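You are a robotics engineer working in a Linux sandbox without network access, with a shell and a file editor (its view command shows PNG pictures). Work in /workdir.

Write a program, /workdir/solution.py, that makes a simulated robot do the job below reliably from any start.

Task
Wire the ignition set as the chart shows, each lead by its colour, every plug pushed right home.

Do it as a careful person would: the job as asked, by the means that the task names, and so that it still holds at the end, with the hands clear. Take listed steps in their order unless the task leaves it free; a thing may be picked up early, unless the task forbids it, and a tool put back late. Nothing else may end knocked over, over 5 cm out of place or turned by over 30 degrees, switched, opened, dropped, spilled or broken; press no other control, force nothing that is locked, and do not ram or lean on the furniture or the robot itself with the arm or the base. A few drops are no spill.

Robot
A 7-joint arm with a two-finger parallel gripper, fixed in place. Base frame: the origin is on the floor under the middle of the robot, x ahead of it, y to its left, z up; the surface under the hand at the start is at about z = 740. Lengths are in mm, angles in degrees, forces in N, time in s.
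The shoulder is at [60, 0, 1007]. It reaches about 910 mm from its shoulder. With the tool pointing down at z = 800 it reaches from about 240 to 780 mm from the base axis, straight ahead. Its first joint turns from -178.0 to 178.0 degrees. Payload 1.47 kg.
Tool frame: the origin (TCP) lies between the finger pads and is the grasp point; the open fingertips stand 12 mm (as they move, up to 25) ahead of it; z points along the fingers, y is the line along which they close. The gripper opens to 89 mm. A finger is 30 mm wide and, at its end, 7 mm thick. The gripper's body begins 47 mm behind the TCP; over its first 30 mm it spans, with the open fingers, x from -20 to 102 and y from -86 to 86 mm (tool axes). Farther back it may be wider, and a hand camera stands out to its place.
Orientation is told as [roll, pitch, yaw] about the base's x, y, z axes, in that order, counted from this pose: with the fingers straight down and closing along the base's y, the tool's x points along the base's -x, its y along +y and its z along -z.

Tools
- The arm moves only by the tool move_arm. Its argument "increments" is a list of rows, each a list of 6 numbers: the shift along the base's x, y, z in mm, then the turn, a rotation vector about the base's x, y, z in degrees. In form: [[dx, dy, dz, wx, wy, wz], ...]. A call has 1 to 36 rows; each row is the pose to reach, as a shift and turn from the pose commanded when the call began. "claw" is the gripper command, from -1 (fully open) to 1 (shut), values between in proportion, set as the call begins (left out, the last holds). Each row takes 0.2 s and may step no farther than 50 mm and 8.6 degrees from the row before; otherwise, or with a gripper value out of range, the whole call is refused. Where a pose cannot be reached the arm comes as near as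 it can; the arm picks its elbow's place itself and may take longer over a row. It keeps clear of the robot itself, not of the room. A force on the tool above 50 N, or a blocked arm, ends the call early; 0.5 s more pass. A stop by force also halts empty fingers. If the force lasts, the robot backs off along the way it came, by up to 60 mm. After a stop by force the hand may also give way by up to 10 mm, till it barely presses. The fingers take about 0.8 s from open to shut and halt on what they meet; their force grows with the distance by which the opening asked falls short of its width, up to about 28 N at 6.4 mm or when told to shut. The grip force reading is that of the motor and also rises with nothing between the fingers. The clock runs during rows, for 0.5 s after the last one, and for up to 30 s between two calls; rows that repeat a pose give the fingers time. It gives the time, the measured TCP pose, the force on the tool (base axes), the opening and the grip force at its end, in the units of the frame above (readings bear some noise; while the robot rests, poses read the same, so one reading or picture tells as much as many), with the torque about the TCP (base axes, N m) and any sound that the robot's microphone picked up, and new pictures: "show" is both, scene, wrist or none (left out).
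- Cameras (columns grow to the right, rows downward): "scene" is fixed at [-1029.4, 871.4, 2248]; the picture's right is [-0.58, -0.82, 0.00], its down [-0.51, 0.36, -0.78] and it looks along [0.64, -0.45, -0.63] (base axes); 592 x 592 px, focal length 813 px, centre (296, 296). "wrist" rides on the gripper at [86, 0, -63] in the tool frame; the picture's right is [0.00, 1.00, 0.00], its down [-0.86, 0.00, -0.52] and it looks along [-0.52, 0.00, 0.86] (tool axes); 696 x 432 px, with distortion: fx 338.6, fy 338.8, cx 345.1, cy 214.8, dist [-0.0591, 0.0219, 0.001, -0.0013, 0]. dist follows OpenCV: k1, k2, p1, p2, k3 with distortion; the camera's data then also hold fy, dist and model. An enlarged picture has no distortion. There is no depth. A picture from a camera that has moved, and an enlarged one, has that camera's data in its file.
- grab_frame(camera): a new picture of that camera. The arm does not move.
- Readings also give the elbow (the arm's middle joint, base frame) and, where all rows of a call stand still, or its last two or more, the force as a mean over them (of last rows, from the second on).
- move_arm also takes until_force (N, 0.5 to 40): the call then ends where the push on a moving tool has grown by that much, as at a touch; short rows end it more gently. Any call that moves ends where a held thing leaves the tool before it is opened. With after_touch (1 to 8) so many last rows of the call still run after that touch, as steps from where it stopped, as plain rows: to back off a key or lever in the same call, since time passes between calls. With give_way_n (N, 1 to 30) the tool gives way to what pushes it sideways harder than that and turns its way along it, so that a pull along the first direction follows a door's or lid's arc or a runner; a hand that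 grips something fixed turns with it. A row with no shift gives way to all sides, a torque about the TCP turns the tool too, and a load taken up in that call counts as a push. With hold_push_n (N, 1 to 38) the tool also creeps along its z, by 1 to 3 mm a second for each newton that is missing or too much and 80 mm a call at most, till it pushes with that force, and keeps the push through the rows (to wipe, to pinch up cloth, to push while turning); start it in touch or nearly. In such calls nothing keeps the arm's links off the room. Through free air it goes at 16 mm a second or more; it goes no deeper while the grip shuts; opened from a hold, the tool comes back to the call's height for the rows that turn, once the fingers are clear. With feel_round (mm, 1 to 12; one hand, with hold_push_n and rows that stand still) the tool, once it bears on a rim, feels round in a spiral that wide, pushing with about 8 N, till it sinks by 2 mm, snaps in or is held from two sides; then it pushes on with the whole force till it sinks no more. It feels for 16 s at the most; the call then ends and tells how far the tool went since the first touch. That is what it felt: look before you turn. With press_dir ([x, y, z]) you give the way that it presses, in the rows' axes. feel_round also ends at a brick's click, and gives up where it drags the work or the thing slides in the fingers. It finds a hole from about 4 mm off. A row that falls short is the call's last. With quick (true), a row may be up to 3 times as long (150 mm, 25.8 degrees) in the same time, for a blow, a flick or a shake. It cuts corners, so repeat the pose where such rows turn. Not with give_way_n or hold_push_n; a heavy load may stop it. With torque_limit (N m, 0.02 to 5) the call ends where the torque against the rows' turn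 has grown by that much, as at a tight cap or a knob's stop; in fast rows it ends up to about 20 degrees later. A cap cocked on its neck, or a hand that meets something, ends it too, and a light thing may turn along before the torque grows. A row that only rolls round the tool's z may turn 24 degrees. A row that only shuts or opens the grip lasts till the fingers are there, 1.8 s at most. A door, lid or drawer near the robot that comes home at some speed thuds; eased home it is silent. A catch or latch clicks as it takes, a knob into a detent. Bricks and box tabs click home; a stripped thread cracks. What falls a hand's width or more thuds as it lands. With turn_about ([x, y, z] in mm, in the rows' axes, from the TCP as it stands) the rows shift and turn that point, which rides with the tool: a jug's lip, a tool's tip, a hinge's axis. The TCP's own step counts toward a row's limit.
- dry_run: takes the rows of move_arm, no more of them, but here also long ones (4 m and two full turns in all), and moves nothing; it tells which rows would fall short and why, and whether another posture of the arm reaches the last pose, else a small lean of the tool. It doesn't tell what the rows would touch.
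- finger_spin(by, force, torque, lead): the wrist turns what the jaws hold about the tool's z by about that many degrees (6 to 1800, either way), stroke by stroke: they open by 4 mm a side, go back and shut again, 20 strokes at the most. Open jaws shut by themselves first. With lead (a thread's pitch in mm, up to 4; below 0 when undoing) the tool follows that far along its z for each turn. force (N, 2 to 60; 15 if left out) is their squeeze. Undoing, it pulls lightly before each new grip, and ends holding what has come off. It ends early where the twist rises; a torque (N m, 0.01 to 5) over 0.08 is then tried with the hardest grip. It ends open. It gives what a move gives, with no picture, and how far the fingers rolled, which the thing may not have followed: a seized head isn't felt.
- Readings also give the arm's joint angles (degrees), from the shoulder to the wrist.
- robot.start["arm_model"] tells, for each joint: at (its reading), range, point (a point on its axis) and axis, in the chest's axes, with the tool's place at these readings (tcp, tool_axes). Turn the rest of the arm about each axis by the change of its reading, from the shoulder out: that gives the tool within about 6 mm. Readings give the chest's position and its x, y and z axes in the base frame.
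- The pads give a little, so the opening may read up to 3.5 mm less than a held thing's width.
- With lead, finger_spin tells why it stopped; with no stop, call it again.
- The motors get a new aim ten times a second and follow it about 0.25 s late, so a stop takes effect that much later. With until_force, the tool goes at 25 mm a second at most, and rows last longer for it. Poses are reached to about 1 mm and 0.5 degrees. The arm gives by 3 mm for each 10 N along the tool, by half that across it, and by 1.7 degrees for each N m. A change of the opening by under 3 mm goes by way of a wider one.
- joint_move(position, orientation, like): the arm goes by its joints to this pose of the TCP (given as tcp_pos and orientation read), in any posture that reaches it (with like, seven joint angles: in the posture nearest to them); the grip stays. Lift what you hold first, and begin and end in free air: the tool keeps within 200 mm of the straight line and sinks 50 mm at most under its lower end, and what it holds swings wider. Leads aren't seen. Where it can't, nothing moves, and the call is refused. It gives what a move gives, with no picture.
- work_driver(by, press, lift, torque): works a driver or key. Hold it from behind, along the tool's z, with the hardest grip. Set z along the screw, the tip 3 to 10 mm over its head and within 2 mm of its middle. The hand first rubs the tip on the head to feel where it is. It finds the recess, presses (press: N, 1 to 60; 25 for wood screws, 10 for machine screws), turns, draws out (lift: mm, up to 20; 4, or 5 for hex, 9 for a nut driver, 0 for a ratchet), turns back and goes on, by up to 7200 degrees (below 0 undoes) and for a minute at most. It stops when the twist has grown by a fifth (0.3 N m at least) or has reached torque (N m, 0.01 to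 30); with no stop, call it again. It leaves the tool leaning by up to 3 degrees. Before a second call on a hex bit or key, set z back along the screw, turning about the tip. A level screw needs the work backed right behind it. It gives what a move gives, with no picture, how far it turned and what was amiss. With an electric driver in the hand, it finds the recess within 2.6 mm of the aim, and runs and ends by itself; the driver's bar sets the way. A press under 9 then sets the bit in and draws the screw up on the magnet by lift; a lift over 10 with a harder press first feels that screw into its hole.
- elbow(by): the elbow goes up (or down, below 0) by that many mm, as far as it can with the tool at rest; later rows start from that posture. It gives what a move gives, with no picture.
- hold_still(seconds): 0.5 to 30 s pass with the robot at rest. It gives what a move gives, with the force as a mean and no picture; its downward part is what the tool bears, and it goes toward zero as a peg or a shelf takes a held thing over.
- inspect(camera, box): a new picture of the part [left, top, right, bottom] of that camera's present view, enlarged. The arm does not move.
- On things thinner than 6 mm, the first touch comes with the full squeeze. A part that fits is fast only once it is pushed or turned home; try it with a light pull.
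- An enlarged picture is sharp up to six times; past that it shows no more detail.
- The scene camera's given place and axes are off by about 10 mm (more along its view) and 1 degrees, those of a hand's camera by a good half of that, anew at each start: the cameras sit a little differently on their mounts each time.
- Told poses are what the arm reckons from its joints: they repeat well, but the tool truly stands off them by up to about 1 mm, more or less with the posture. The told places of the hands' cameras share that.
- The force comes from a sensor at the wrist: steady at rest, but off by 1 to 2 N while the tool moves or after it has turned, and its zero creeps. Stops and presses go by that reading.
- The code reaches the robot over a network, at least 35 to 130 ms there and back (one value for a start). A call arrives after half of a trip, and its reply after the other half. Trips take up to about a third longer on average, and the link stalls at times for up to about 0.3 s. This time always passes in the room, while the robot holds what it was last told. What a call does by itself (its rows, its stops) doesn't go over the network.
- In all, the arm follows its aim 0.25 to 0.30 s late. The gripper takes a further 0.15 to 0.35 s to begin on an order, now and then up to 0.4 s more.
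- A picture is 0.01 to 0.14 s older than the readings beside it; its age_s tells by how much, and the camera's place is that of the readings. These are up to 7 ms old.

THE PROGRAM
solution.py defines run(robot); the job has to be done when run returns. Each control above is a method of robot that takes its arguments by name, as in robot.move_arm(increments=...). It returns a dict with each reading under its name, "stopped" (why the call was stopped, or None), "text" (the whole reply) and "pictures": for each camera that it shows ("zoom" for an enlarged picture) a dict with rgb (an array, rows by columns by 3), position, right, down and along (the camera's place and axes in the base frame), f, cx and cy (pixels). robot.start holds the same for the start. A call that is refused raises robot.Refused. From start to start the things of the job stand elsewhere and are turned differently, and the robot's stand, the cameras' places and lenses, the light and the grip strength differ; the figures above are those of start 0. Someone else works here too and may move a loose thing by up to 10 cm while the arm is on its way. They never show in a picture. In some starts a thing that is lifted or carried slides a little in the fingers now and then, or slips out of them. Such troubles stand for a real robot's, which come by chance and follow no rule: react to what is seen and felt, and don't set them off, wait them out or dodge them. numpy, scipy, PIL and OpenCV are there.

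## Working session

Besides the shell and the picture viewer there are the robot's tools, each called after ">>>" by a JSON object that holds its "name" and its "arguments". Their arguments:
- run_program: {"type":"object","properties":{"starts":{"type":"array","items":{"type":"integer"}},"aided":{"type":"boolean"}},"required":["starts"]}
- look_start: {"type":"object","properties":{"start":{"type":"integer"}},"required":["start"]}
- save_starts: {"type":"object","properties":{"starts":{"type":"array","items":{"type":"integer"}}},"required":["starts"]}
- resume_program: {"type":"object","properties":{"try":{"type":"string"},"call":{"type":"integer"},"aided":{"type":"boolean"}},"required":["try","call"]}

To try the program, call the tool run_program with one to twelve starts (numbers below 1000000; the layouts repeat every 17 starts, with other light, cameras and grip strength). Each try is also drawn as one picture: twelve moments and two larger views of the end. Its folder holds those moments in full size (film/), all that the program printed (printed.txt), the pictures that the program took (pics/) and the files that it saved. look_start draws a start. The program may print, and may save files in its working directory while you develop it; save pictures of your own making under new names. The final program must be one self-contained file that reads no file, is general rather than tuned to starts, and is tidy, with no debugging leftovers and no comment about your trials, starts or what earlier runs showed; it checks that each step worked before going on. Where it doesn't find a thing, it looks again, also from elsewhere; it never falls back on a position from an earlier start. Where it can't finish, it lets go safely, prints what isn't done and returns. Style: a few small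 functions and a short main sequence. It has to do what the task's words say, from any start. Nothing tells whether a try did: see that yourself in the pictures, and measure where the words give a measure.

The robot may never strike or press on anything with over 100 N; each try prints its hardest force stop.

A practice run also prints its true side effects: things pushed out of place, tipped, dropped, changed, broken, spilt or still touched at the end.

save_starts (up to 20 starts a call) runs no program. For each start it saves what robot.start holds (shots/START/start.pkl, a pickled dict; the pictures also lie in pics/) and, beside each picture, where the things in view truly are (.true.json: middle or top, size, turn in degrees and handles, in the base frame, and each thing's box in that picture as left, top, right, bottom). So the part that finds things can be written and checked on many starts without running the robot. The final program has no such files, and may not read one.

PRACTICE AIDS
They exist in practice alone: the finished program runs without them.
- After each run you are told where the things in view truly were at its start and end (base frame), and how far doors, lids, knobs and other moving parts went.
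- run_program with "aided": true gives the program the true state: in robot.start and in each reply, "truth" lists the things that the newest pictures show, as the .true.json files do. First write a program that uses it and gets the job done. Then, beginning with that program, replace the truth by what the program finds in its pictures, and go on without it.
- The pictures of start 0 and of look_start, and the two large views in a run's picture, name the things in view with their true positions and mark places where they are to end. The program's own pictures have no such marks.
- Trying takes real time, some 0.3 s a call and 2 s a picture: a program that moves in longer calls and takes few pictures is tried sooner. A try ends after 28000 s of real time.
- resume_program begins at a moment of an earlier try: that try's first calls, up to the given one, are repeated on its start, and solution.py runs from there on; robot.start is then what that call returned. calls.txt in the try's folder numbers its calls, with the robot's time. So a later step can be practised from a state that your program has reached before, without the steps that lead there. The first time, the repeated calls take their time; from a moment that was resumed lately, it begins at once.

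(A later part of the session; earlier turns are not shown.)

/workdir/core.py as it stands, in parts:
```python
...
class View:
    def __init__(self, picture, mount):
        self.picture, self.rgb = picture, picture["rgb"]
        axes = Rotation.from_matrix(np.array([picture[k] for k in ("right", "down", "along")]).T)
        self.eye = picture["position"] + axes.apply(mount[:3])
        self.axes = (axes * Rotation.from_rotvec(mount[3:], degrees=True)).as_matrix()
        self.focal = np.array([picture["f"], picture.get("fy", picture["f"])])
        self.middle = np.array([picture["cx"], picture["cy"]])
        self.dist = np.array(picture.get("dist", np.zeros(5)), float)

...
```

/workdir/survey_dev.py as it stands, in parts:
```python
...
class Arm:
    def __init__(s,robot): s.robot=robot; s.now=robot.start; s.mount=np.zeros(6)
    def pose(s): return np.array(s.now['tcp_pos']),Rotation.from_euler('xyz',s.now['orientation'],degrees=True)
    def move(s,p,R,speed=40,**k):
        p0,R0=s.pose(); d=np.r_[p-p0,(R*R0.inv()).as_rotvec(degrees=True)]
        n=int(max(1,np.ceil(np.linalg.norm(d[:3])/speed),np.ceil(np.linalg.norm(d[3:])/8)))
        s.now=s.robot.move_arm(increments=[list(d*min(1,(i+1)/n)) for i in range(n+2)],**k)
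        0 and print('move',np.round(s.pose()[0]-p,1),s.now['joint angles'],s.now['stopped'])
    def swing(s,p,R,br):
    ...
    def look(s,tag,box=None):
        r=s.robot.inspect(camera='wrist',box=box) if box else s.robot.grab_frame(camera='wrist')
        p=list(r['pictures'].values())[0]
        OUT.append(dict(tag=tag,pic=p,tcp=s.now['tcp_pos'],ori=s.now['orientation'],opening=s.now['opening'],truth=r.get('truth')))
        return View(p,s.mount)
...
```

View /workdir/v/a.png

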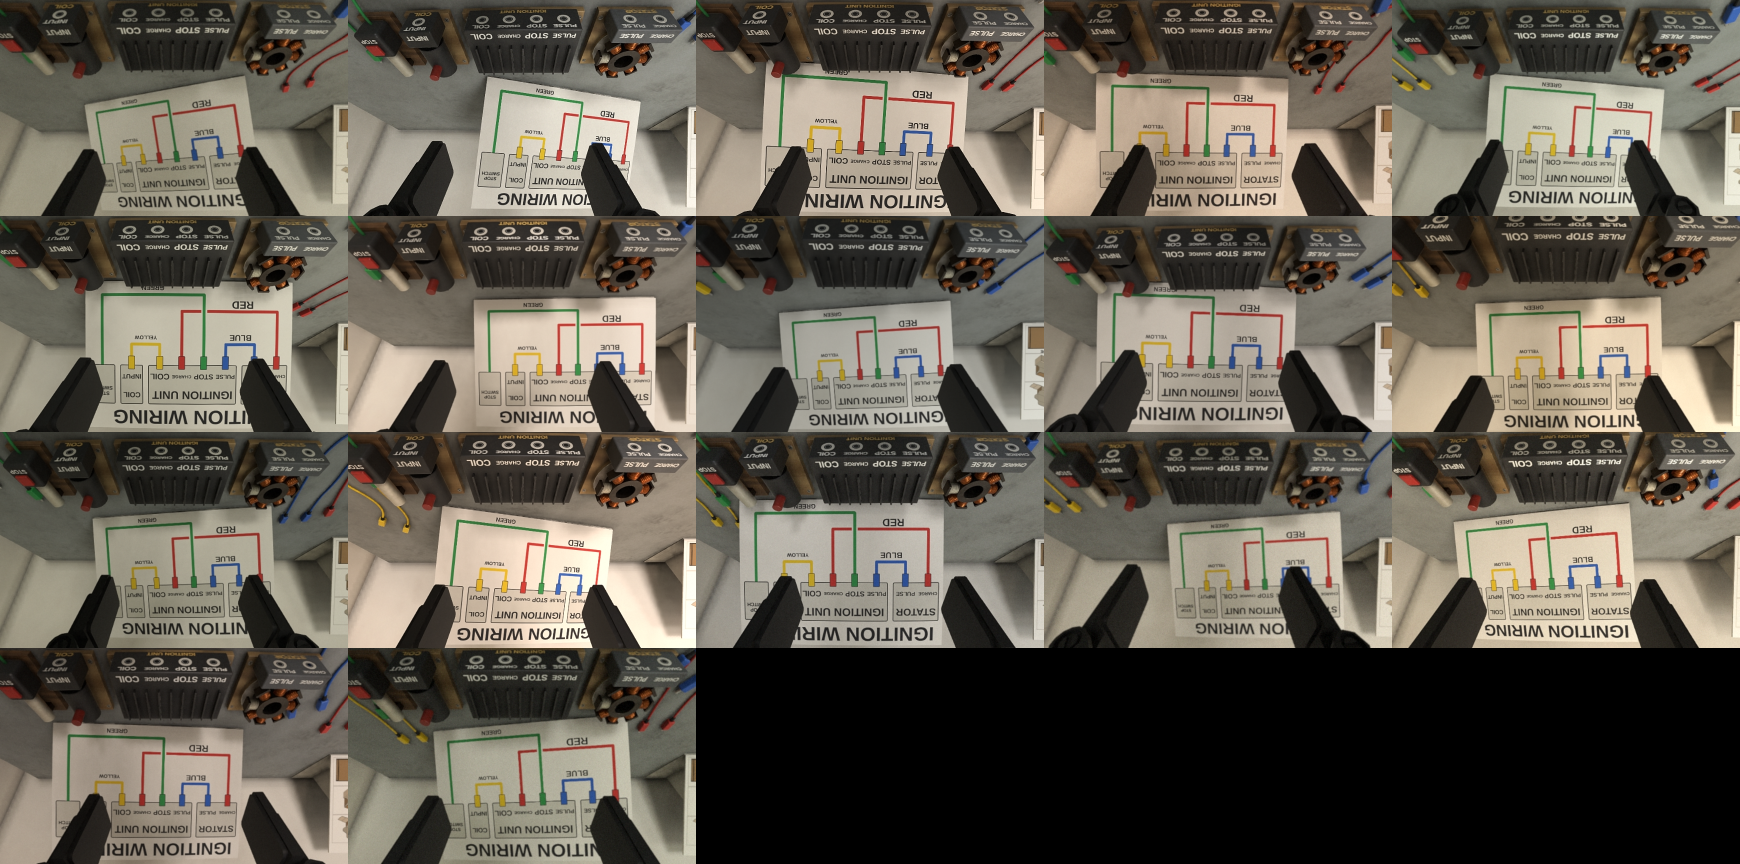

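```bash
cd /workdir && cat > main.py <<'E'
"""Wires the ignition set as its chart shows.

Once the set is found, places are given in its frame: x into the socket faces, y to the
left from the middle of the ignition unit, z up. A yaw of 0 points at the faces.
"""
import itertools
from collections import Counter, namedtuple

import cv2
import numpy as np
from scipy.ndimage import map_coordinates
from scipy.optimize import least_squares
from scipy.spatial.transform import Rotation

AHEAD, LEFT, UP = np.eye(3)

# The robot.
SHOULDER = np.array([60.0, 0.0, 0.0])
REACH = 705.0
WIDEST = 88.9
FINGERTIP = 25.0

# The set and its leads.
BENCH_Z, SOCKET_Z = 740.0, 775.0
SOCKET_YS = (182.0, 142.0, 54.0, 18.0, -18.0, -54.0, -142.0)
SWITCH_Y = -225.0
BOARDS_FRONT, BOARDS_RIGHT, BOARDS_LEFT = -10.0, -250.0, 217.0
CLEAR_OF_CHART = 70.0
PLUG_LENGTH, PLUG_WIDTH, PIN, BOOT = 26.0, 13.0, 12.0, 8.0
LYING_Z = BENCH_Z + PLUG_WIDTH / 2

# Hue, its spread and the least saturation of each colour, in the order of wiring.
HUES = {"blue": (222, 25, 0.33), "green": (134, 30, 0.27), "yellow": (47, 9, 0.5), "red": (0, 13, 0.33)}

Plug = namedtuple("Plug", "centre yaw")


def heading(yaw):
    return np.array([np.cos(np.radians(yaw)), np.sin(np.radians(yaw)), 0.0])


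def bearing(vector):
    return np.degrees(np.arctan2(vector[1], vector[0]))


def wrap(angle):
    return (angle + 180) % 360 - 180


def turn(yaw, tilt=0.0, roll=0.0):
    return Rotation.from_euler("xyz", [roll, -tilt, yaw], degrees=True)


def level(point, z):
    return np.array([point[0], point[1], z])


def socket(y):
    return np.array([0.0, y, SOCKET_Z])


# ---------------------------------------------------------------- camera and arm

class View:
    """A wrist picture, placed by the set's frame (x, y, z, yaw) and the camera's mount error."""

    def __init__(self, picture, frame, mount, white=1.0):
        self.picture = picture
        self.rgb = (picture["rgb"] / white).astype(np.float32)
        axes = Rotation.from_matrix(np.array([picture[k] for k in ("right", "down", "along")]).T)
        self.eye = turn(-frame[3]).apply(picture["position"] + axes.apply(mount[:3]) - frame[:3])
        self.axes = (turn(-frame[3]) * axes * Rotation.from_rotvec(mount[3:], degrees=True)).as_matrix()
        self.focal = np.array([picture["f"], picture.get("fy", picture["f"])])
        self.middle = np.array([picture["cx"], picture["cy"]])
        self.dist = np.array(picture.get("dist", np.zeros(5)), float)

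    def pixels(self, points):
        seen = (points - self.eye) @ self.axes
        x, y = (np.clip(seen[..., i] / np.maximum(seen[..., 2], 1e-3), -2, 2) for i in (0, 1))
        k1, k2, p1, p2, k3 = self.dist
        r = x * x + y * y
        gain = 1 + r * (k1 + r * (k2 + r * k3))
        bent = [x * gain + 2 * p1 * x * y + p2 * (r + 2 * x * x), y * gain + 2 * p2 * x * y + p1 * (r + 2 * y * y)]
        return np.stack(bent, -1) * self.focal + self.middle

    def behind(self, points, z):
        """Where the lines of sight through these points meet the level z."""
        rays = points - self.eye
        return self.eye + rays * (z - self.eye[2]) / np.minimum(rays[..., 2:], -1e-3)

    def at_level(self, pixel, z):
        flat = cv2.undistortPoints(((pixel - self.middle) / self.focal)[None, None], np.eye(3), self.dist)
        return self.behind(self.eye + self.axes @ np.append(flat, 1), z)

    def sample(self, grid):
        at = self.pixels(grid).astype(np.float32)
        return cv2.remap(self.rgb, at[..., 0], at[..., 1], cv2.INTER_LINEAR)


def grid(centre, across, down, half, step):
    a, b = (np.arange(-h, h + step / 2, step) for h in half)
    return centre + a[None, :, None] * across + b[:, None, None] * down


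class Arm:
    """Moves the tool and takes pictures in the set's frame."""

    def __init__(self, robot):
        self.robot, self.reading = robot, robot.start
        self.frame, self.mount, self.white = np.zeros(4), np.zeros(6), 1.0

    def local(self, point):
        return turn(-self.frame[3]).apply(point - self.frame[:3])

    @property
    def tcp(self):
        return self.local(self.reading["tcp_pos"])

    @property
    def angles(self):
        roll, pitch, yaw = self.reading["orientation"]
        return np.array([wrap(yaw - self.frame[3]), -pitch, roll])

    def span(self, point):
        return np.linalg.norm((point - self.local(SHOULDER))[:2])

    def move(self, rows, **options):
        self.reading = self.robot.move_arm(increments=np.asarray(rows, float).tolist(), **options)
        return not self.reading["stopped"]

    def sweep(self, shift, swing, step=40.0, **options):
        """Shifts the tool and changes its yaw, tilt and roll; False if it was stopped."""
        shift, angles = turn(self.frame[3]).apply(shift), self.angles + [self.frame[3], 0, 0]
        count = int(max(np.linalg.norm(shift) / step, np.linalg.norm(swing) / 8)) + 1
        parts, done = np.minimum(np.arange(1, count + 2) / count, 1), 0.0
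        for first in range(0, len(parts), 36):
            batch, undo = parts[first:first + 36], turn(*angles + done * swing).inv()
            rows = [np.r_[(t - done) * shift, (turn(*angles + t * swing) * undo).as_rotvec(degrees=True)] for t in batch]
            if not self.move(rows, **options):
                return False
            done = batch[-1]
        return True

    def go(self, point, yaw=0.0, tilt=0.0, **options):
        return self.sweep(np.asarray(point) - self.tcp, wrap([yaw, tilt, 0] - self.angles), **options)

    def rise(self, z, **options):
        return self.sweep((z - self.tcp[2]) * UP, np.zeros(3), **options)

    def travel(self, point, yaw=0.0, tilt=0.0, **options):
        """Like go, but first unwinds the wrist if the shorter turn would run into its stop."""
        shoulder, point = self.local(SHOULDER), np.asarray(point, float)
        roll = self.reading["joint angles"][6]
        roll += wrap(180 - self.angles[0] + bearing(self.tcp - shoulder) - roll)
        roll += wrap(bearing(point - shoulder) - bearing(self.tcp - shoulder)) - wrap(yaw - self.angles[0])
        if abs(roll) > 180 + np.interp(self.span(point), [500, 600, 700], [28, 20, 0]):
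            self.sweep(np.zeros(3), np.array([wrap(yaw - self.angles[0]) + 300 * np.sign(roll), 0, 0]))
        return self.go(point, yaw, tilt, **options)

    def grip(self, width):
        self.move(np.zeros((4, 6)), claw=1 - 2 * width / WIDEST)
        return self.reading["opening"]

    def look(self):
        picture = self.robot.grab_frame(camera="wrist")["pictures"]["wrist"]
        self.white = np.median(picture["rgb"].reshape(-1, 3), axis=0) + 1
        return View(picture, self.frame, self.mount, self.white)


# ---------------------------------------------------------------- the set and its chart

def ring_candidates(view):
    """Places of light rings of about a socket's size."""
    grey = cv2.resize(view.picture["rgb"].min(axis=2), None, fx=3, fy=3, interpolation=cv2.INTER_CUBIC)
    found = []
    for threshold in range(40, 220, 12):
        outlines, tree = cv2.findContours((grey > threshold).astype(np.uint8), cv2.RETR_CCOMP, cv2.CHAIN_APPROX_NONE)
        for i, outline in enumerate(outlines):
            if tree[0, i, 2] < 0 or not 50 < len(outline) < 600:
                continue
            middle, size, _ = cv2.fitEllipse(outline)
            if abs(cv2.contourArea(outline) / (np.pi * size[0] * size[1] / 4 + 1e-6) - 1) > 0.05:
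                continue
            point = view.at_level((np.array(middle) - 1) / 3, SOCKET_Z)
            width = max(size) / 3 * (point - view.eye) @ view.axes[:, 2] / view.focal[0]
            if 13 < width < 24 and all(np.linalg.norm(point - other) > 8 for other in found):
                found.append(point)
    return found


def unit_frame(view):
    """The rough frame of the ignition unit, known by its four evenly spaced rings."""
    rings = ring_candidates(view)
    for a, b in itertools.permutations(rings, 2):
        inward = np.cross(b - a, UP)
        even = all(min(np.linalg.norm(a + (b - a) * t - ring) for ring in rings) < 4 for t in (1 / 3, 2 / 3))
        if even and abs(np.linalg.norm(b - a) / (SOCKET_YS[2] - SOCKET_YS[5]) - 1) < 0.17 and inward @ (a - view.eye) > 0:
            return np.append(level((a + b) / 2, 0), bearing(inward))
    return None


def match_ring(view, y, search=14, step=0.25):
    """The best place for a socket's ring on the faces near y, and how well it matches."""
    places = grid(socket(y), LEFT, UP, (10 + search,) * 2, step)
    radii = np.linalg.norm(grid(0, LEFT, UP, (10, 10), step), axis=2)
    ring = np.interp(radii, [2.6, 3.4, 4.6, 5.4, 8.2, 9.0], [0, 0.4, 0.4, 1, 1, 0.15]).astype(np.float32)
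    match = cv2.matchTemplate(view.sample(places).min(axis=2), ring, cv2.TM_CCOEFF_NORMED)
    best = np.array(np.unravel_index(match.argmax(), match.shape))
    return places[tuple(best + len(ring) // 2)], match.max()


def adjust(arm, sightings):
    """Fits the set's frame and the camera's mount error to the rings seen so far."""
    def errors(x):
        views = [(View(picture, x[:4], x[4:]), rings) for picture, rings in sightings]
        seen = [(view.pixels(socket(y)) - pixel) * np.linalg.norm(socket(y) - view.eye) / view.focal
                for view, rings in views for y, pixel in rings]
        return np.concatenate(seen + [0.2 * x[4:] / [6, 6, 9, 0.6, 0.6, 0.6], [0.1 * x[2]]])

    fit = least_squares(errors, np.r_[arm.frame, arm.mount], loss="soft_l1", f_scale=0.3)
    arm.frame, arm.mount = fit.x[:4], fit.x[4:]
    log('adjust', [len(r) for _, r in sightings], fit.x, fit.fun.std())  #D


def sight_rings(arm, picture, sightings, least):
    view = View(picture, arm.frame, arm.mount)
    matches = [(y, *match_ring(view, y)) for y in SOCKET_YS]
    rings = [(y, view.pixels(place)) for y, place, score in matches if score > least]
    if len(rings) > 1:
        sightings.append((picture, rings))
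        adjust(arm, sightings)


def find_set(arm):
    """Looks round the bench for the ignition unit; returns the picture that shows it."""
    arm.rise(1100, claw=-1)
    sweep = sorted((40, 0, -40), key=lambda azimuth: abs(azimuth - bearing(arm.tcp - SHOULDER)))
    for azimuth, tilt in [(a, 25) for a in sweep] + [(a, 15) for a in (-60, -20, 20, 60)]:
        spot = SHOULDER + 340 * heading(azimuth)
        if arm.tcp[2] > 1000:
            arm.travel(level(spot, 1060), azimuth, tilt)
        arm.travel(level(spot, 900), azimuth, tilt)
        view = arm.look()
        frame = unit_frame(view)
        if frame is not None:
            arm.frame = frame
            return view.picture
    return None


def survey(arm):
    """Finds the set and measures it from several sides; False if that fails."""
    picture, sightings = find_set(arm), []
    if picture is None:
        return False
    sight_rings(arm, picture, sightings, 0.7)
    for x, y, z, yaw, tilt in ((-25, -100, 880, -25, 0), (-35, -100, 835, -25, 20), (-50, 0, 805, 0, 0),
                               (-50, 160, 805, 0, 0), (-30, 140, 840, 20, 20), (-20, 140, 880, -25, 0)):
        arm.travel([x, y, z], yaw, tilt)
        sight_rings(arm, arm.look().picture, sightings, 0.85)
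    return len(sightings) > 3


def coloured(rgb, colour):
    hue, saturation, value = cv2.split(cv2.cvtColor(rgb, cv2.COLOR_RGB2HSV))
    middle, spread, least = HUES[colour]
    return (abs(wrap(hue - middle)) < spread) & (saturation > least) & (saturation * value > 0.12)


def chart_strokes(view):
    """The colours of the eight lead ends drawn on the chart, from left to right."""
    votes, names = Counter(), [None, *HUES]
    for slope in (-0.15, 0, 0.15):
        rgb = view.sample(grid(np.array([250, 0, 880]), slope * UP - LEFT, UP, (450, 130), 1.0))
        for row in sum(coloured(rgb, colour) * names.index(colour) for colour in HUES):
            strokes = tuple(names[n] for n, run in itertools.groupby(row) if n and len(list(run)) > 2)
            if sorted(strokes) == sorted(2 * list(HUES)):
                votes[strokes] += 1
    log('chart', votes.most_common(3))  #D
    return next((strokes for strokes, count in votes.most_common(1) if count > 10), None)


def read_chart(arm):
    """The places (y) of each lead's two ends; the last end drawn is the stop switch's own."""
    for y, z in ((0, 1050), (90, 1080), (-90, 1080)):
        arm.travel([-10, y, z], 0, 30)
        strokes = chart_strokes(arm.look())
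        if strokes:
            return {colour: [y for y, drawn in zip((*SOCKET_YS, SWITCH_Y), strokes) if drawn == colour] for colour in HUES}
    return None


# ---------------------------------------------------------------- seeing plugs and cables

def body_points():
    """Points on the rounded corners of a plug's body, about its centre."""
    corners = np.array(list(itertools.product((-1, 1), repeat=3)))
    leans = np.array([lean for lean in itertools.product((0, 1, 2), repeat=3) if any(lean)])
    half = np.array([PLUG_LENGTH, PLUG_WIDTH, PLUG_WIDTH]) / 2 - 1.5
    return (corners[:, None] * (half + 1.5 * leans / np.linalg.norm(leans, axis=1)[:, None])).reshape(-1, 3)


BODY = body_points()
COMPASS = np.array([heading(yaw) for yaw in range(0, 360, 15)]).T


def outline_errors(view, outline, centre, yaw, tilt=0.0):
    """How far a body in this pose would stand out of an outline, all the way round."""
    shadow = view.behind(centre + turn(yaw, tilt).apply(BODY), outline[0, 2])
    return (shadow @ COMPASS).max(axis=0) - (outline @ COMPASS).max(axis=0)


def blobs(view, colour, centre, half, step):
    """Outlines, on the level of centre, of patches of this colour that are thicker than a cable."""
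    places = grid(centre, AHEAD, LEFT, (half, half), step)
    mask = coloured(view.sample(places), colour).astype(np.uint8)
    disc = cv2.getStructuringElement(cv2.MORPH_ELLIPSE, (int(9 / step) | 1,) * 2)
    thick = cv2.morphologyEx(mask, cv2.MORPH_OPEN, disc)
    mask &= cv2.dilate(thick, np.ones((3, 3), np.uint8), iterations=int(1.5 / step))
    outlines, _ = cv2.findContours(mask, cv2.RETR_EXTERNAL, cv2.CHAIN_APPROX_SIMPLE)
    return [places[o[:, 0, 1], o[:, 0, 0]] for o in outlines if 200 < cv2.contourArea(o) * step ** 2 < 1200]


def boot_shade(view, plug):
    """The brightness behind a plug's body, where its black boot should be, against the bench beside it."""
    back, side = heading(plug.yaw + 180), heading(plug.yaw + 90)
    middle = plug.centre + (PLUG_LENGTH + BOOT) / 2 * back
    boot = view.sample(grid(middle + 2 * UP, back, side, (3, 2), 1.0)).max(axis=2)
    around = view.sample(grid(plug.centre, back, side, (30, 20), 2.0)).max(axis=2)
    return np.percentile(boot, 30) / (np.median(around) + 1e-3)


def loose_plugs(view, colour, centre, half):
    """The plugs of this colour that lie on the bench within half of centre."""
    plugs = []
    for outline in blobs(view, colour, level(centre, LYING_Z), half, 0.75):
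        middle = outline.mean(axis=0)
        fit = min((least_squares(lambda x: outline_errors(view, outline, level(x, LYING_Z), x[2]), [*middle[:2], yaw],
                                 loss="soft_l1") for yaw in (0, 60, 120)), key=lambda fit: fit.cost)
        plug = min((Plug(level(fit.x, LYING_Z), wrap(fit.x[2] + half_turn)) for half_turn in (0, 180)),
                   key=lambda plug: boot_shade(view, plug))
        x, y, _ = plug.centre
        on_set = x > BOARDS_FRONT and BOARDS_RIGHT < y < BOARDS_LEFT and x < 110
        log('blob', colour, plug.centre[:2], round(plug.yaw), 'err', fit.fun.mean(), fit.fun.std(), 'boot', boot_shade(view, plug), on_set)  #D
        if not on_set and abs(fit.fun).mean() < 1.8 and boot_shade(view, plug) < 0.6:
            plugs.append(plug)
    return plugs


def cable_of(view, colour, plug):
    """Follows a plug's cable over the bench: points 6 mm apart, each with the cable's yaw."""
    point, yaw = level(plug.centre - (PLUG_LENGTH / 2 + BOOT) * heading(plug.yaw), BENCH_Z + 3), plug.yaw
    mask = cv2.GaussianBlur(coloured(view.rgb, colour).astype(np.float32), (0, 0), 1.2)
    for _ in range(45):
        yaws = yaw + np.arange(-40, 41, 4)
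        paths = point - np.arange(3, 16)[:, None] * np.array([heading(y) for y in yaws])[:, None]
        support = map_coordinates(mask, view.pixels(paths).T[::-1], order=1).mean(axis=0)
        if support.max() < 0.2:
            return
        yaw = yaws[(support - 0.002 * abs(yaws - yaw)).argmax()]
        point = point - 6 * heading(yaw)
        yield point, yaw
E
cat > t6.py <<'E'
import glob,pickle,json,sys,time
import numpy as np
np.set_printoptions(precision=1,suppress=True,linewidth=220)
LOG=[]
def log(*a): LOG.append(' '.join(f'{x:.2f}' if isinstance(x,(float,np.floating)) else str(x) for x in a))
exec(open('main.py').read())
C=pickle.load(open('cal17.pkl','rb'))
def load(i): return pickle.load(open(glob.glob(f'runs/01[01]_start{i}/out.pkl')[0],'rb'))
def mk(p,x): return View(p,np.r_[x[6:8],x[8]-775,x[9]],x[:6],np.median(p['rgb'].reshape(-1,3),0)+1)
if __name__=='__main__':
  ims=[]
  for i in range(17):
    d=load(i); x=C[i]; T=json.load(open(f'shots/{i}/pics/000_scene.true.json'))['things']
    tr=[(t['name'].split()[0],turn(-x[9]).apply(np.array(t['centre'])-2*heading(t['yaw']+90)-x[6:9]),wrap(t['yaw']+90-x[9])) for t in T if t['name'].endswith('plug')]
    sd=[o['pic'] for o in d['out'] if o['tag']=='side']; s=f'{i:2d} '; t0=time.time()
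    st=chart_strokes(mk([o['pic'] for o in d['out'] if o['tag']=='cal'][0],x)); s+=''.join(c[0] for c in st) if st else '--------'
    for k in (0,2):
        v=mk(sd[k],x); im=sd[k]['rgb'].copy()
        for c in HUES:
            for p in loose_plugs(v,c,v.eye+[100,0,0],330):
                m=[t for t in tr if t[0]==c and np.linalg.norm((t[1]-p.centre)[:2])<15]
                s+=f" {c[0]}"+(f"({(p.centre-m[0][1])[0]:.0f},{(p.centre-m[0][1])[1]:.0f},{wrap(p.yaw-m[0][2]):.0f})" if m else f"??{p.centre[:2]}")
                for q,_ in cable_of(v,c,p): cv2.circle(im,tuple(int(round(a)) for a in v.pixels(q)),1,(255,255,255),-1)
        ims.append(im[::-1,::-1][20:,130:566])
    print(s,f'{time.time()-t0:.1f}s')
  open('v/log.txt','w').write('\n'.join(LOG))
  sel=[ims[2*i+k] for i,k in ((0,0),(3,1),(6,0),(8,0),(12,1),(16,0),(16,1),(11,1))]
  cv2.imwrite('v/a.png',np.vstack([np.hstack(sel[j:j+4]) for j in (0,4)])[...,::-1])
E
python t6.py; grep blob v/log.txt | awk '{print}' | python -c "
import sys,re
for l in sys.stdin:
    m=re.search(r'err (\S+) (\S+) boot (\S+) (\S+)',l)
    if abs(float(m[1]))>0.7 or float(m[2])>0.6 or float(m[3])>0.42 or m[4]=='True': print(l.strip())
" | head -70
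```

```text
 0 rbbgryyg b(3,-1,-3) b(3,-1,1) r(3,0,2) r(2,1,2) g??[  96.3 -264. ] y(2,-2,2) y(3,-1,2) 2.0s
 1 -------- b(-0,1,1) b(0,1,2) r(0,2,-2) r(0,2,-0) g(1,2,-3) y(1,3,1) y(1,3,2) 1.8s
 2 rbbgryyg b(4,-1,0) b(3,-2,0) r(5,-1,0) r(5,-2,4) g(4,-1,-2) y(4,-2,1) y(4,-2,-0) 1.6s
 3 rbbgryyg b(1,1,0) b(1,2,0) r(1,2,1) r(1,2,2) g(2,1,-0) y(2,-0,-2) y(2,0,0) 1.5s
 4 rbbgryyg b(0,0,1) b(1,-0,1) r(-0,-2,-1) r(0,-2,-2) g(-0,-1,-1) y(-1,-1,5) y(-1,-1,5) 1.6s
 5 rbbgryyg b(2,0,1) b(2,-0,2) r(2,0,-3) r(2,0,-4) g(2,2,-2) y(3,1,2) y(3,2,3) 1.6s
 6 rbbgryyg b(1,-1,1) b(0,-1,-1) r(-0,0,1) r(-0,1,1) g(1,-0,-0) y(1,1,2) y(0,2,1) 1.5s
 7 rbbgryyg b(3,-1,-1) b(3,-1,0) r(3,0,-1) r(4,0,-1) g(3,-0,-3) y(3,-1,4) y(3,0,5) 1.6s
 8 rbbgryyg b(-0,-2,-1) b(-0,-2,-1) r(1,-2,-0) r(0,-2,-1) g(1,-1,-0) y(1,-0,4) y(1,-0,4) 1.6s
 9 rbbgryyg b(2,2,0) b(2,3,-0) r(2,1,-1) r(2,0,-1) g(2,2,1) y(2,2,-2) y(2,1,1) 1.5s
10 rbbgryyg b(2,-1,1) b(2,-1,-0) r(2,-1,0) r(2,-2,1) g(1,-2,-2) y(1,-2,2) y(0,-1,2) 1.3s
11 rbbgryyg b(2,-1,-0) b(3,-0,1) r(3,-1,-2) r(2,-1,0) g(1,0,-5) y(-0,-3,-4) y(0,-3,-4) 1.2s
12 rbbgryyg b(2,-1,1) b(2,-1,1) r(2,-0,-0) r(1,-0,1) g(2,-1,-1) y(2,-1,-3) 1.5s
13 rbbgryyg b(2,2,3) b(1,2,3) r(2,2,2) r(2,2,1) g(2,1,-1) y(1,-1,5) y(2,-0,4) 1.3s
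14 rbbgryyg b(0,2,1) b(0,2,1) r(2,0,-0) r(2,0,-1) g(1,-0,-1) y(1,-1,4) y(1,-0,3) 1.3s
15 rbbgryyg b(2,3,1) b(1,2,0) r(2,1,-3) r(2,1,2) g(1,1,-1) y(2,-1,2) y(2,0,2) 1.2s
16 rbbgryyg b(1,-3,0) b(1,-3,1) r(1,-2,-0) r(1,-2,-0) g(1,-2,-2) y(2,-2,-2) 1.2s
blob red [ 97.6 495.4] 0 err 4.31 1.42 boot 1.00 False
blob red [ 49.  481.8] -92 err -0.21 0.59 boot 0.87 False
blob red [184.  325.2] 25 err 0.71 0.54 boot 0.35 False
blob red [204.2 277.5] 25 err 0.76 0.58 boot 0.33 False
blob red [ 104.7 -103.8] 53 err -0.55 0.71 boot 0.73 True
blob red [  53.1 -206.9] 102 err 0.35 2.00 boot 0.88 True
blob red [ 49.4 481.5] -89 err -0.16 0.50 boot 0.88 False
blob red [ 89.5 402.7] -11 err 0.89 0.39 boot 0.32 False
blob red [ 81.6 351.3] -9 err 0.85 0.33 boot 0.32 False
blob red [315.6 148.8] 75 err -8.56 10.55 boot 0.73 False
blob green [  82.3 -285.4] -8 err 1.28 0.56 boot 0.37 False
blob red [ 108.4 -103.1] 49 err -0.46 0.81 boot 0.68 True
blob red [  55.2 -206.2] 99 err 0.84 1.84 boot 0.83 True
blob red [ 49.  482.2] -88 err -0.29 0.48 boot 0.89 False
blob red [191.1 326.7] -4 err 1.38 0.76 boot 0.31 False
blob red [187.4 274.7] 0 err 1.50 0.76 boot 0.29 False
blob red [217.7  26.9] 75 err 1.79 3.72 boot 0.74 False
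blob red [ 106.2 -105.2] 52 err -0.79 0.82 boot 0.82 True
blob red [  54.3 -208.3] 101 err 0.52 1.94 boot 0.82 True
blob red [ 47.2 481.3] -89 err -0.10 0.47 boot 0.84 False
blob red [201.2 307.3] 12 err 1.02 0.55 boot 0.36 False
blob red [210.9 256.4] 13 err 0.82 0.57 boot 0.35 False
blob green [ 103.7 -320.7] -7 err 0.99 0.47 boot 0.30 False
blob red [ 105.9 -102.7] 49 err -0.80 0.79 boot 0.96 True
blob red [  53.5 -206.4] 101 err 0.18 1.99 boot 0.86 True
blob red [ 48.2 481.2] -91 err -0.01 0.55 boot 0.88 False
blob red [198.5 367. ] -29 err 0.92 0.54 boot 0.36 False
blob red [174.8 321.2] -30 err 0.93 0.50 boot 0.35 False
blob green [  85.7 -312. ] -3 err 0.90 0.46 boot 0.30 False
blob yellow [ 183.3 -350.3] 11 err 1.61 0.93 boot 0.32 False
blob yellow [ 188.4 -401.8] 11 err 1.43 0.78 boot 0.34 False
blob red [ 103.9 -106.7] 53 err -0.17 0.90 boot 0.60 True
blob red [  52.8 -208.4] 99 err 0.75 1.75 boot 0.82 True
blob red [ 99.1 495.7] 180 err 4.05 1.49 boot 1.01 False
blob red [ 49.2 482.1] -89 err -0.22 0.58 boot 0.87 False
blob red [238.8 345.6] -30 err 1.21 0.67 boot 0.34 False
blob red [215.1 299.3] -31 err 1.18 0.72 boot 0.33 False
blob green [  66.9 -288.1] 5 err 0.80 0.38 boot 0.35 False
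blob red [ 108.7 -102.6] 51 err -0.95 0.90 boot 0.79 True
blob red [  55.9 -206.6] 98 err 0.63 1.68 boot 0.84 True
blob red [ 47.2 481.2] -92 err -0.67 0.77 boot 0.76 False
blob green [  95.3 -286.8] -3 err 1.07 0.54 boot 0.33 False
blob red [ 106.8 -103.4] 50 err -0.65 0.79 boot 0.83 True
blob red [  54.2 -206.7] 101 err -0.00 1.97 boot 0.85 True
blob red [ 49.8 482.7] -94 err -0.74 0.60 boot 0.88 False
blob red [-41.3 419.3] 9 err 0.78 0.32 boot 0.29 False
blob red [285.1 133.6] 90 err 0.46 4.36 boot 0.58 False
blob green [ 109.  -265.9] -4 err 1.04 0.59 boot 0.38 False
blob yellow [ 143.  -330.5] 18 err 1.12 0.57 boot 0.31 False
blob yellow [ 155.6 -380.7] 19 err 1.04 0.56 boot 0.35 False
blob red [ 104.5 -101.6] 53 err -0.61 0.70 boot 0.78 True
blob red [  52.6 -205.8] 101 err 0.53 1.90 boot 0.84 True
blob red [102.1 496.7] 180 err 1.70 1.41 boot 0.85 False
blob red [ 48.6 481.4] -89 err -0.54 0.52 boot 0.87 False
blob red [ 27.5 347.4] -19 err 0.71 0.33 boot 0.32 False
blob green [ 101.4 -288.7] -7 err 1.13 0.60 boot 0.30 False
blob red [ 107.2 -103.7] 34 err 0.13 0.98 boot 1.15 True
blob red [  55.1 -208.1] 100 err 0.30 1.80 boot 0.78 True
blob red [ 48.1 482.4] -88 err 0.21 0.45 boot 0.82 False
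blob red [138.3 403. ] -27 err 0.72 0.51 boot 0.33 False
blob red [115.6 356.3] -27 err 0.79 0.31 boot 0.31 False
blob green [  81.3 -312.1] 0 err 0.94 0.44 boot 0.33 False
blob yellow [ 162.2 -298.7] -10 err 1.13 0.65 boot 0.32 False
blob yellow [ 155.4 -350.4] -7 err 1.18 0.67 boot 0.32 False
blob red [ 104.2 -102.4] 52 err -0.76 0.71 boot 0.88 True
blob red [  52.1 -206.3] 167 err 0.02 2.02 boot 0.79 True
blob red [ 48.5 481.5] -94 err -0.85 0.59 boot 0.89 False
blob red [146.7 409.8] 22 err 0.91 0.59 boot 0.31 False
blob green [ 107.8 -283.1] 4 err 0.81 0.43 boot 0.37 False
blob red [ 106.  -106.2] 51 err -0.51 0.86 boot 0.81 True
```

View /workdir/v/a.png

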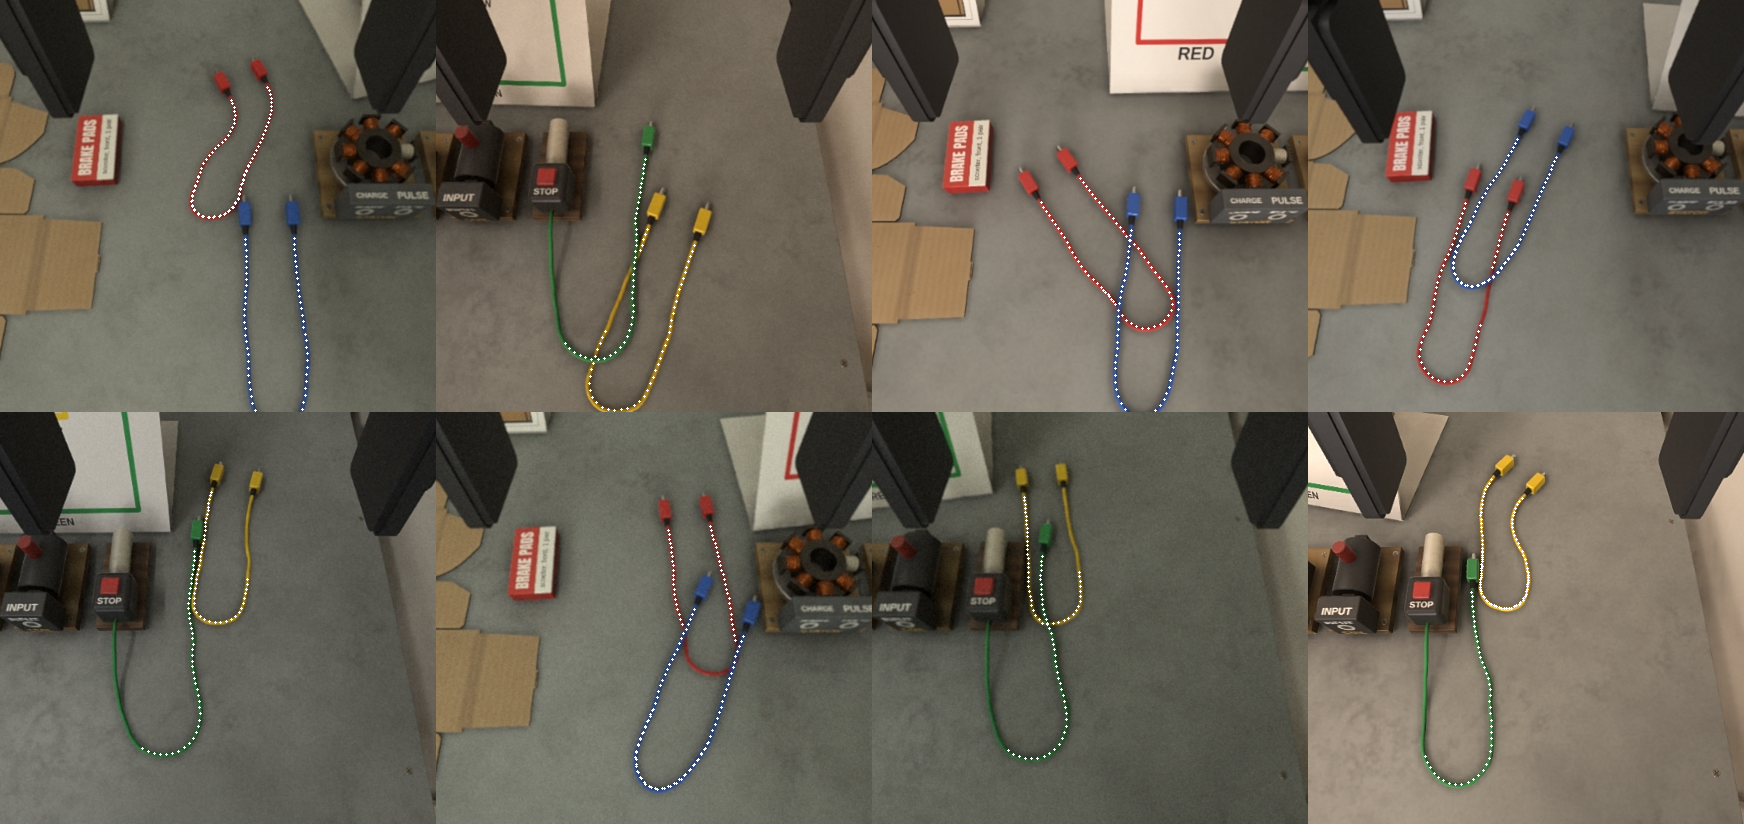

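```bash
cd /workdir && python - <<'E'
s=open('main.py').read()
s=s.replace("if not on_set and abs(fit.fun).mean() < 1.8 and boot_shade(view, plug) < 0.6:","if not on_set and -1.5 < fit.fun.mean() < 3 and fit.fun.std() < 1.5 and boot_shade(view, plug) < 0.55:")
s=s.replace('''        return View(picture, self.frame, self.mount, self.white)
''','''        return View(picture, self.frame, self.mount, self.white)

    def zoom(self, box):
        picture = self.robot.inspect(camera="wrist", box=box)["pictures"]["zoom"]
        return View(picture, self.frame, self.mount, self.white)
''')
s+='''

def find_plug(arm, colour, ends, y):
    """Looks over the bench for the loose plug of this colour that is nearest to socket y."""
    side = np.sign(sum(ends))
    for spot in ((-30, 320 * side), (-110, 200 * side), (-100, 0), (-110, -200 * side), (-30, -320 * side)):
        point, shoulder = level(spot, 1010), level(arm.local(SHOULDER), 1010)
        arm.rise(max(arm.tcp[2], 860), claw=-1)
        arm.travel(shoulder + (point - shoulder) * min(1, 630 / arm.span(point)), 0, -10)
        view = arm.look()
        plugs = loose_plugs(view, colour, view.eye + 100 * AHEAD, 330)
        if plugs:
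            return view, min(plugs, key=lambda plug: np.linalg.norm(plug.centre - socket(y)))
    return None, None


def held_pose(arm, colour):
    """Where the plug sits in the fingers: its centre from the TCP (ahead, up) and its tilt."""
    view, yaw = arm.zoom([265, 235, 435, 405]), arm.angles[0]
    axes, start = np.array([heading(yaw), UP]), np.array([GRIP_BEHIND, -19.0, 0.0])
    for outline in blobs(view, colour, arm.tcp + start[:2] @ axes, 45, 0.15):
        side = heading(yaw + 90) * ((outline @ heading(yaw + 90)).max() + (outline @ heading(yaw + 90)).min() - 2 * arm.tcp @ heading(yaw + 90)) / 2
        fit = least_squares(lambda x: outline_errors(view, outline, arm.tcp + side + x[:2] @ axes, yaw, x[2]), start)
        log('held', fit.x, 'side', side, 'err', fit.fun.mean(), fit.fun.std(), 'ext', (outline - arm.tcp) @ heading(yaw) @ np.eye(len(outline))[:, [(outline @ heading(yaw)).argmin(), (outline @ heading(yaw)).argmax()]])  #D
        return fit.x
    return None


# ---------------------------------------------------------------- handling

def has_room(arm, point, yaw):
    """Whether the hand reaches down to the bench here, clear of the set and the chart."""
    corners = point + turn(yaw).apply([(x, y, 0) for x in (-17, 17) for y in (-40, 40)])
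    on_boards = [x > BOARDS_FRONT and BOARDS_RIGHT < y < BOARDS_LEFT for x, y, _ in corners]
    return arm.span(point) < REACH and corners[:, 0].max() < CLEAR_OF_CHART and not any(on_boards)


def grip_point(plug):
    return plug.centre - GRIP_BEHIND * heading(plug.yaw)


def reach_down(arm, point, yaw, gap):
    """Lowers the fingertips to gap above the bench, or onto what lies there; returns their height over it."""
    if not arm.go(level(point, BENCH_Z + FINGERTIP + 22), yaw, step=20):
        return np.inf
    if not arm.go(level(point, BENCH_Z + FINGERTIP + gap), yaw, step=2, until_force=4):
        arm.rise(arm.tcp[2] + 0.5)
    return arm.tcp[2] - BENCH_Z - FINGERTIP


def let_go(arm):
    arm.grip(24)
    arm.rise(max(arm.tcp[2] + 30, 850))


def is_clear(view, point, yaw):
    """Whether nothing but the cable itself lies where the fingers would come down."""
    rgb = view.sample(grid(point, heading(yaw), heading(yaw + 90), (17, 21), 1.0))
    busy = sum(coloured(rgb, colour) for colour in HUES) > 0
    return busy[abs(np.arange(-21, 22)) > 8].sum() < 12


def draw_in(arm, view, colour, plug):
    """Draws a plug by its cable toward the open bench in front of the set."""
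    spots = [(point, yaw) for point, yaw in list(cable_of(view, colour, plug))[4:] if has_room(arm, point, yaw)]
    if not spots:
        return
    point, yaw = next((spot for spot in spots if is_clear(view, *spot)), spots[0])
    yaw = (yaw + 90) % 180 - 90
    way = heading(bearing(np.array([-210, 250 if point[1] > 0 else -280, 0]) - point))
    length = 25 + next((d for d in range(15, 110, 10) if has_room(arm, grip_point(plug) + d * way, plug.yaw)), 110)
    log('draw', point, round(yaw), way, length)  #D
    arm.travel(level(point, 850), yaw, claw=1 - 2 * 22 / WIDEST)
    if reach_down(arm, point, yaw, -2) < 6 and arm.grip(0) < 9:
        arm.rise(arm.tcp[2] + 8)
        arm.sweep(length * way, np.zeros(3), step=10, until_force=6)
    let_go(arm)


def pick_up(arm, colour, plug):
    """Takes a plug by its sides after a close look; False if the fingers don't hold just the plug."""
    arm.travel(level(grip_point(plug), 850), plug.yaw)
    near = loose_plugs(arm.look(), colour, plug.centre, 45)
    plug = min(near, key=lambda other: np.linalg.norm(other.centre - plug.centre), default=None)
    if plug is None or not has_room(arm, grip_point(plug), plug.yaw):
        return False
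    arm.grip(27)
    for gap in (1, 5.5):
        if reach_down(arm, grip_point(plug), plug.yaw, gap) > 7:
            break
        if abs(arm.grip(0) - PLUG_WIDTH) < 2:
            return True
        arm.grip(27)
    let_go(arm)
    return False


def still_held(arm):
    return abs(arm.reading["opening"] - PLUG_WIDTH) < 3


def carry(arm, y):
    """Carries the held plug low round the set to the front of socket y."""
    arm.rise(CARRY_Z, step=15)
    x, side, _ = arm.tcp
    for point in ([min(x, -75), np.clip(side, -300, 270), CARRY_Z], [-75, y, CARRY_Z], [-45, y, CARRY_Z]):
        if not (still_held(arm) and arm.travel(point, step=25)):
            return False
    return still_held(arm)


def push_home(arm, y, ahead, up):
    """Feels the pin into socket y and pushes till it snaps; ahead and up place the body from the TCP."""
    home = socket(y) - (ahead + PLUG_LENGTH / 2) * AHEAD - up * UP
    arm.go(home - (PIN + 5) * AHEAD, step=10)
    arm.move(np.zeros((10, 6)), hold_push_n=15, press_dir=heading(arm.frame[3]).tolist(), feel_round=5)
    log('push', arm.tcp - home, arm.reading.get('heard'))  #D
    return arm.tcp[0] > home[0] - 3


def plug_in(arm, colour, ends, y):
    """Brings a plug of this colour home in socket y."""
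    for _ in range(10):
        view, plug = find_plug(arm, colour, ends, y)
        if plug is None:
            return False
        if not has_room(arm, grip_point(plug), plug.yaw):
            draw_in(arm, view, colour, plug)
        elif pick_up(arm, colour, plug):
            up = LYING_Z - arm.tcp[2]
            held_pose(arm, colour)
            if carry(arm, y):
                held_pose(arm, colour)
                done = push_home(arm, y, GRIP_BEHIND, up)
                held_pose(arm, colour)
                let_go(arm)
                if done:
                    return True
            else:
                let_go(arm)
    return False


def run(robot):
    arm = Arm(robot)
    wiring = read_chart(arm) if survey(arm) else None
    if wiring is None:
        print("Not done: the ignition set or its chart was not found.")
        return
    for colour, ends in wiring.items():
        for y in sorted(set(ends) - {SWITCH_Y}, key=abs, reverse=True):
            if not plug_in(arm, colour, ends, y):
                print(f"Not done: {colour} plug, socket {SOCKET_YS.index(y) + 1} from the left.")
    arm.travel([-60, 0, 950], 0, 10, claw=-1)
    arm.look()
'''
s=s.replace("Plug = namedtuple","GRIP_BEHIND = 5.0\nCARRY_Z = 812.0\n\nPlug = namedtuple")
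open('main.py','w').write(s)
E
cat > devtail.py <<'E'


# ---- dev logging
import pickle, traceback
np.set_printoptions(precision=1, suppress=True, linewidth=250)
LOG, PICS, ARM = [], [], []
def log(*a):
    LOG.append('   . ' + ' '.join(f'{x:.2f}' if isinstance(x, (float, np.floating)) else str(x) for x in a))
class Spy:
    def __init__(s, robot): s.r, s.start, s.Refused, s.n = robot, robot.start, robot.Refused, 0
    def __getattr__(s, name):
        def call(**k):
            r = getattr(s.r, name)(**k); s.n += 1; a = ARM[0]
            opts = {x: y for x, y in k.items() if x not in ('increments', 'camera', 'press_dir')}
            if name in ('grab_frame', 'inspect'):
                tr = [(t['name'].split()[0], a.local(np.array(t['centre'], float)), wrap(t.get('yaw', 0) + 90 - a.frame[3]), t.get('tilt')) for t in (r.get('truth') or {}).get('things', []) if t['name'].endswith('plug')] if isinstance(r.get('truth'), dict) else [(t['name'].split()[0], a.local(np.array(t['centre'], float)), wrap(t.get('yaw', 0) + 90 - a.frame[3]), t.get('tilt')) for t in (r.get('truth') or []) if t['name'].endswith('plug')]
                PICS.append(dict(n=s.n, pic=list(r['pictures'].values())[0], frame=a.frame.copy(), mount=a.mount.copy(), white=a.white, tcp=a.tcp, angles=a.angles, truth=tr, opening=a.reading['opening']))
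                near = sorted(tr, key=lambda t: np.linalg.norm(t[1] - a.tcp))[:2 if name == 'grab_frame' else 1]
                LOG.append(f"{s.n} {name} #{len(PICS)-1} " + ' '.join(f'{c[0]}{p} y{y:.0f} t{t}' for c, p, y, t in near))
            elif 'tcp_pos' in r:
                ro, pi, ya = r['orientation']
                extra = {x: y for x, y in r.items() if x not in ('stopped','text','time_s','tcp_pos','orientation','wrist_force','moment','opening','finger_force','joint angles','elbow','chest position','chest axes','pictures','truth') and 'mean' not in x}
                LOG.append(f"{s.n} t{r['time_s']:.0f} {name[:5]}{len(k.get('increments', []))} {' '.join(f'{x[:5]}={y:.2g}' if isinstance(y,float) else f'{x[:5]}={y}' for x, y in opts.items())} -> {a.local(np.array(r['tcp_pos']))} y{wrap(ya - a.frame[3]):.0f} t{-pi:.0f} F{turn(-a.frame[3]).apply(r['wrist_force']).round().astype(int)} o{r['opening']:.1f} J{np.round(r['joint angles']).astype(int)} {('STOP ' + str(r['stopped'])[:70]) if r['stopped'] else ''} {extra or ''}")
            return r
        return call
_init = Arm.__init__
def _new(self, robot):
    _init(self, robot); ARM[:] = [self]
Arm.__init__ = _new
_run = run
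def run(robot):
    try:
        _run(Spy(robot))
    except Exception:
        print(traceback.format_exc()[-900:])
    finally:
        import re
        open('log.txt', 'w').write('\n'.join(re.sub(r'\[ +', '[', re.sub(r'(?<=\S)  +', ' ', l)) for l in LOG) + '\n')
        for p in PICS:
            p['pic'] = dict(p['pic']); p['pic']['rgb'] = cv2.imencode('.png', p['pic']['rgb'])[1]
        pickle.dump(PICS, open('out.pkl', 'wb'))
E
cat > build.py <<'E'
import sys
s=open('main.py').read()
if 'final' in sys.argv:
    s='\n'.join(l for l in s.split('\n') if not l.rstrip().endswith('#D'))
else:
    s+=open('devtail.py').read()
open('solution.py','w').write(s); compile(s,'s','exec')
E
python build.py
```

```text
(no output)
```

>>> {"name": "run_program", "arguments": {"starts": [3], "aided": true}}

```text
start 3: the program ran to its end; ended at 373 s after 212 calls; force stops 0; side effects: none; picture: runs/012_start3/film.png
truly, at the start (base frame, mm): red lead middle [536.0, 316.0, 743.0]; red plug middle [647.0, 355.0, 746.0], turned -79.0 degrees; red plug middle [657.0, 304.0, 746.0], turned -79.0 degrees; blue lead middle [324.0, 259.0, 743.0]; blue plug middle [422.0, 328.0, 746.0], turned -67.0 degrees; blue plug middle [442.0, 280.0, 747.0], turned -67.0 degrees; yellow lead middle [345.0, -267.0, 743.0]; yellow plug middle [464.0, -282.0, 746.0], turned -110.0 degrees; yellow plug middle [446.0, -331.0, 746.0], turned -110.0 degrees; green lead middle [397.0, -228.0, 747.0]; green plug middle [549.0, -273.0, 746.0], turned -97.0 degrees; wiring chart middle [702.0, -2.0, 873.0], turned -93.0 degrees
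truly, at the end (base frame, mm): red lead middle [343.0, 130.0, 764.0]; red plug middle [431.0, 30.0, 777.0], turned -90.0 degrees; red plug middle [431.0, 230.0, 777.0], turned -90.0 degrees; blue lead middle [325.0, 134.0, 761.0]; blue plug middle [431.0, 102.0, 777.0], turned -90.0 degrees; blue plug middle [431.0, 190.0, 777.0], turned -90.0 degrees; yellow lead middle [326.0, -64.0, 760.0]; yellow plug middle [432.0, -94.0, 776.0], turned -90.0 degrees; yellow plug middle [432.0, -6.0, 776.0], turned -90.0 degrees; green lead middle [370.0, -60.0, 769.0]; green plug middle [432.0, 66.0, 776.0], turned -90.0 degrees; wiring chart middle [702.0, -2.0, 873.0], turned -93.0 degrees
truly, parts that move: brown mailer right inner wall turns from 90 (shut) to 0 (open) degrees: -0 at the start, -0 to -0 on the way, -0 at the end; brown mailer right wall top turns from 90 (shut) to 0 (open) degrees: -0 at the start, -0 to -0 on the way, -0 at the end; brown mailer right outer wall turns from 90 (shut) to 0 (open) degrees: -0 at the start, -0 to -0 on the way, -0 at the end; brown mailer right back ear turns from 90 (shut) to 0 (open) degrees: 0 at the start, 0 to 0 on the way, 0 at the end; brown mailer right front ear turns from 90 (shut) to 0 (open) degrees: -0 at the start, -0 to -0 on the way, -0 at the end
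```

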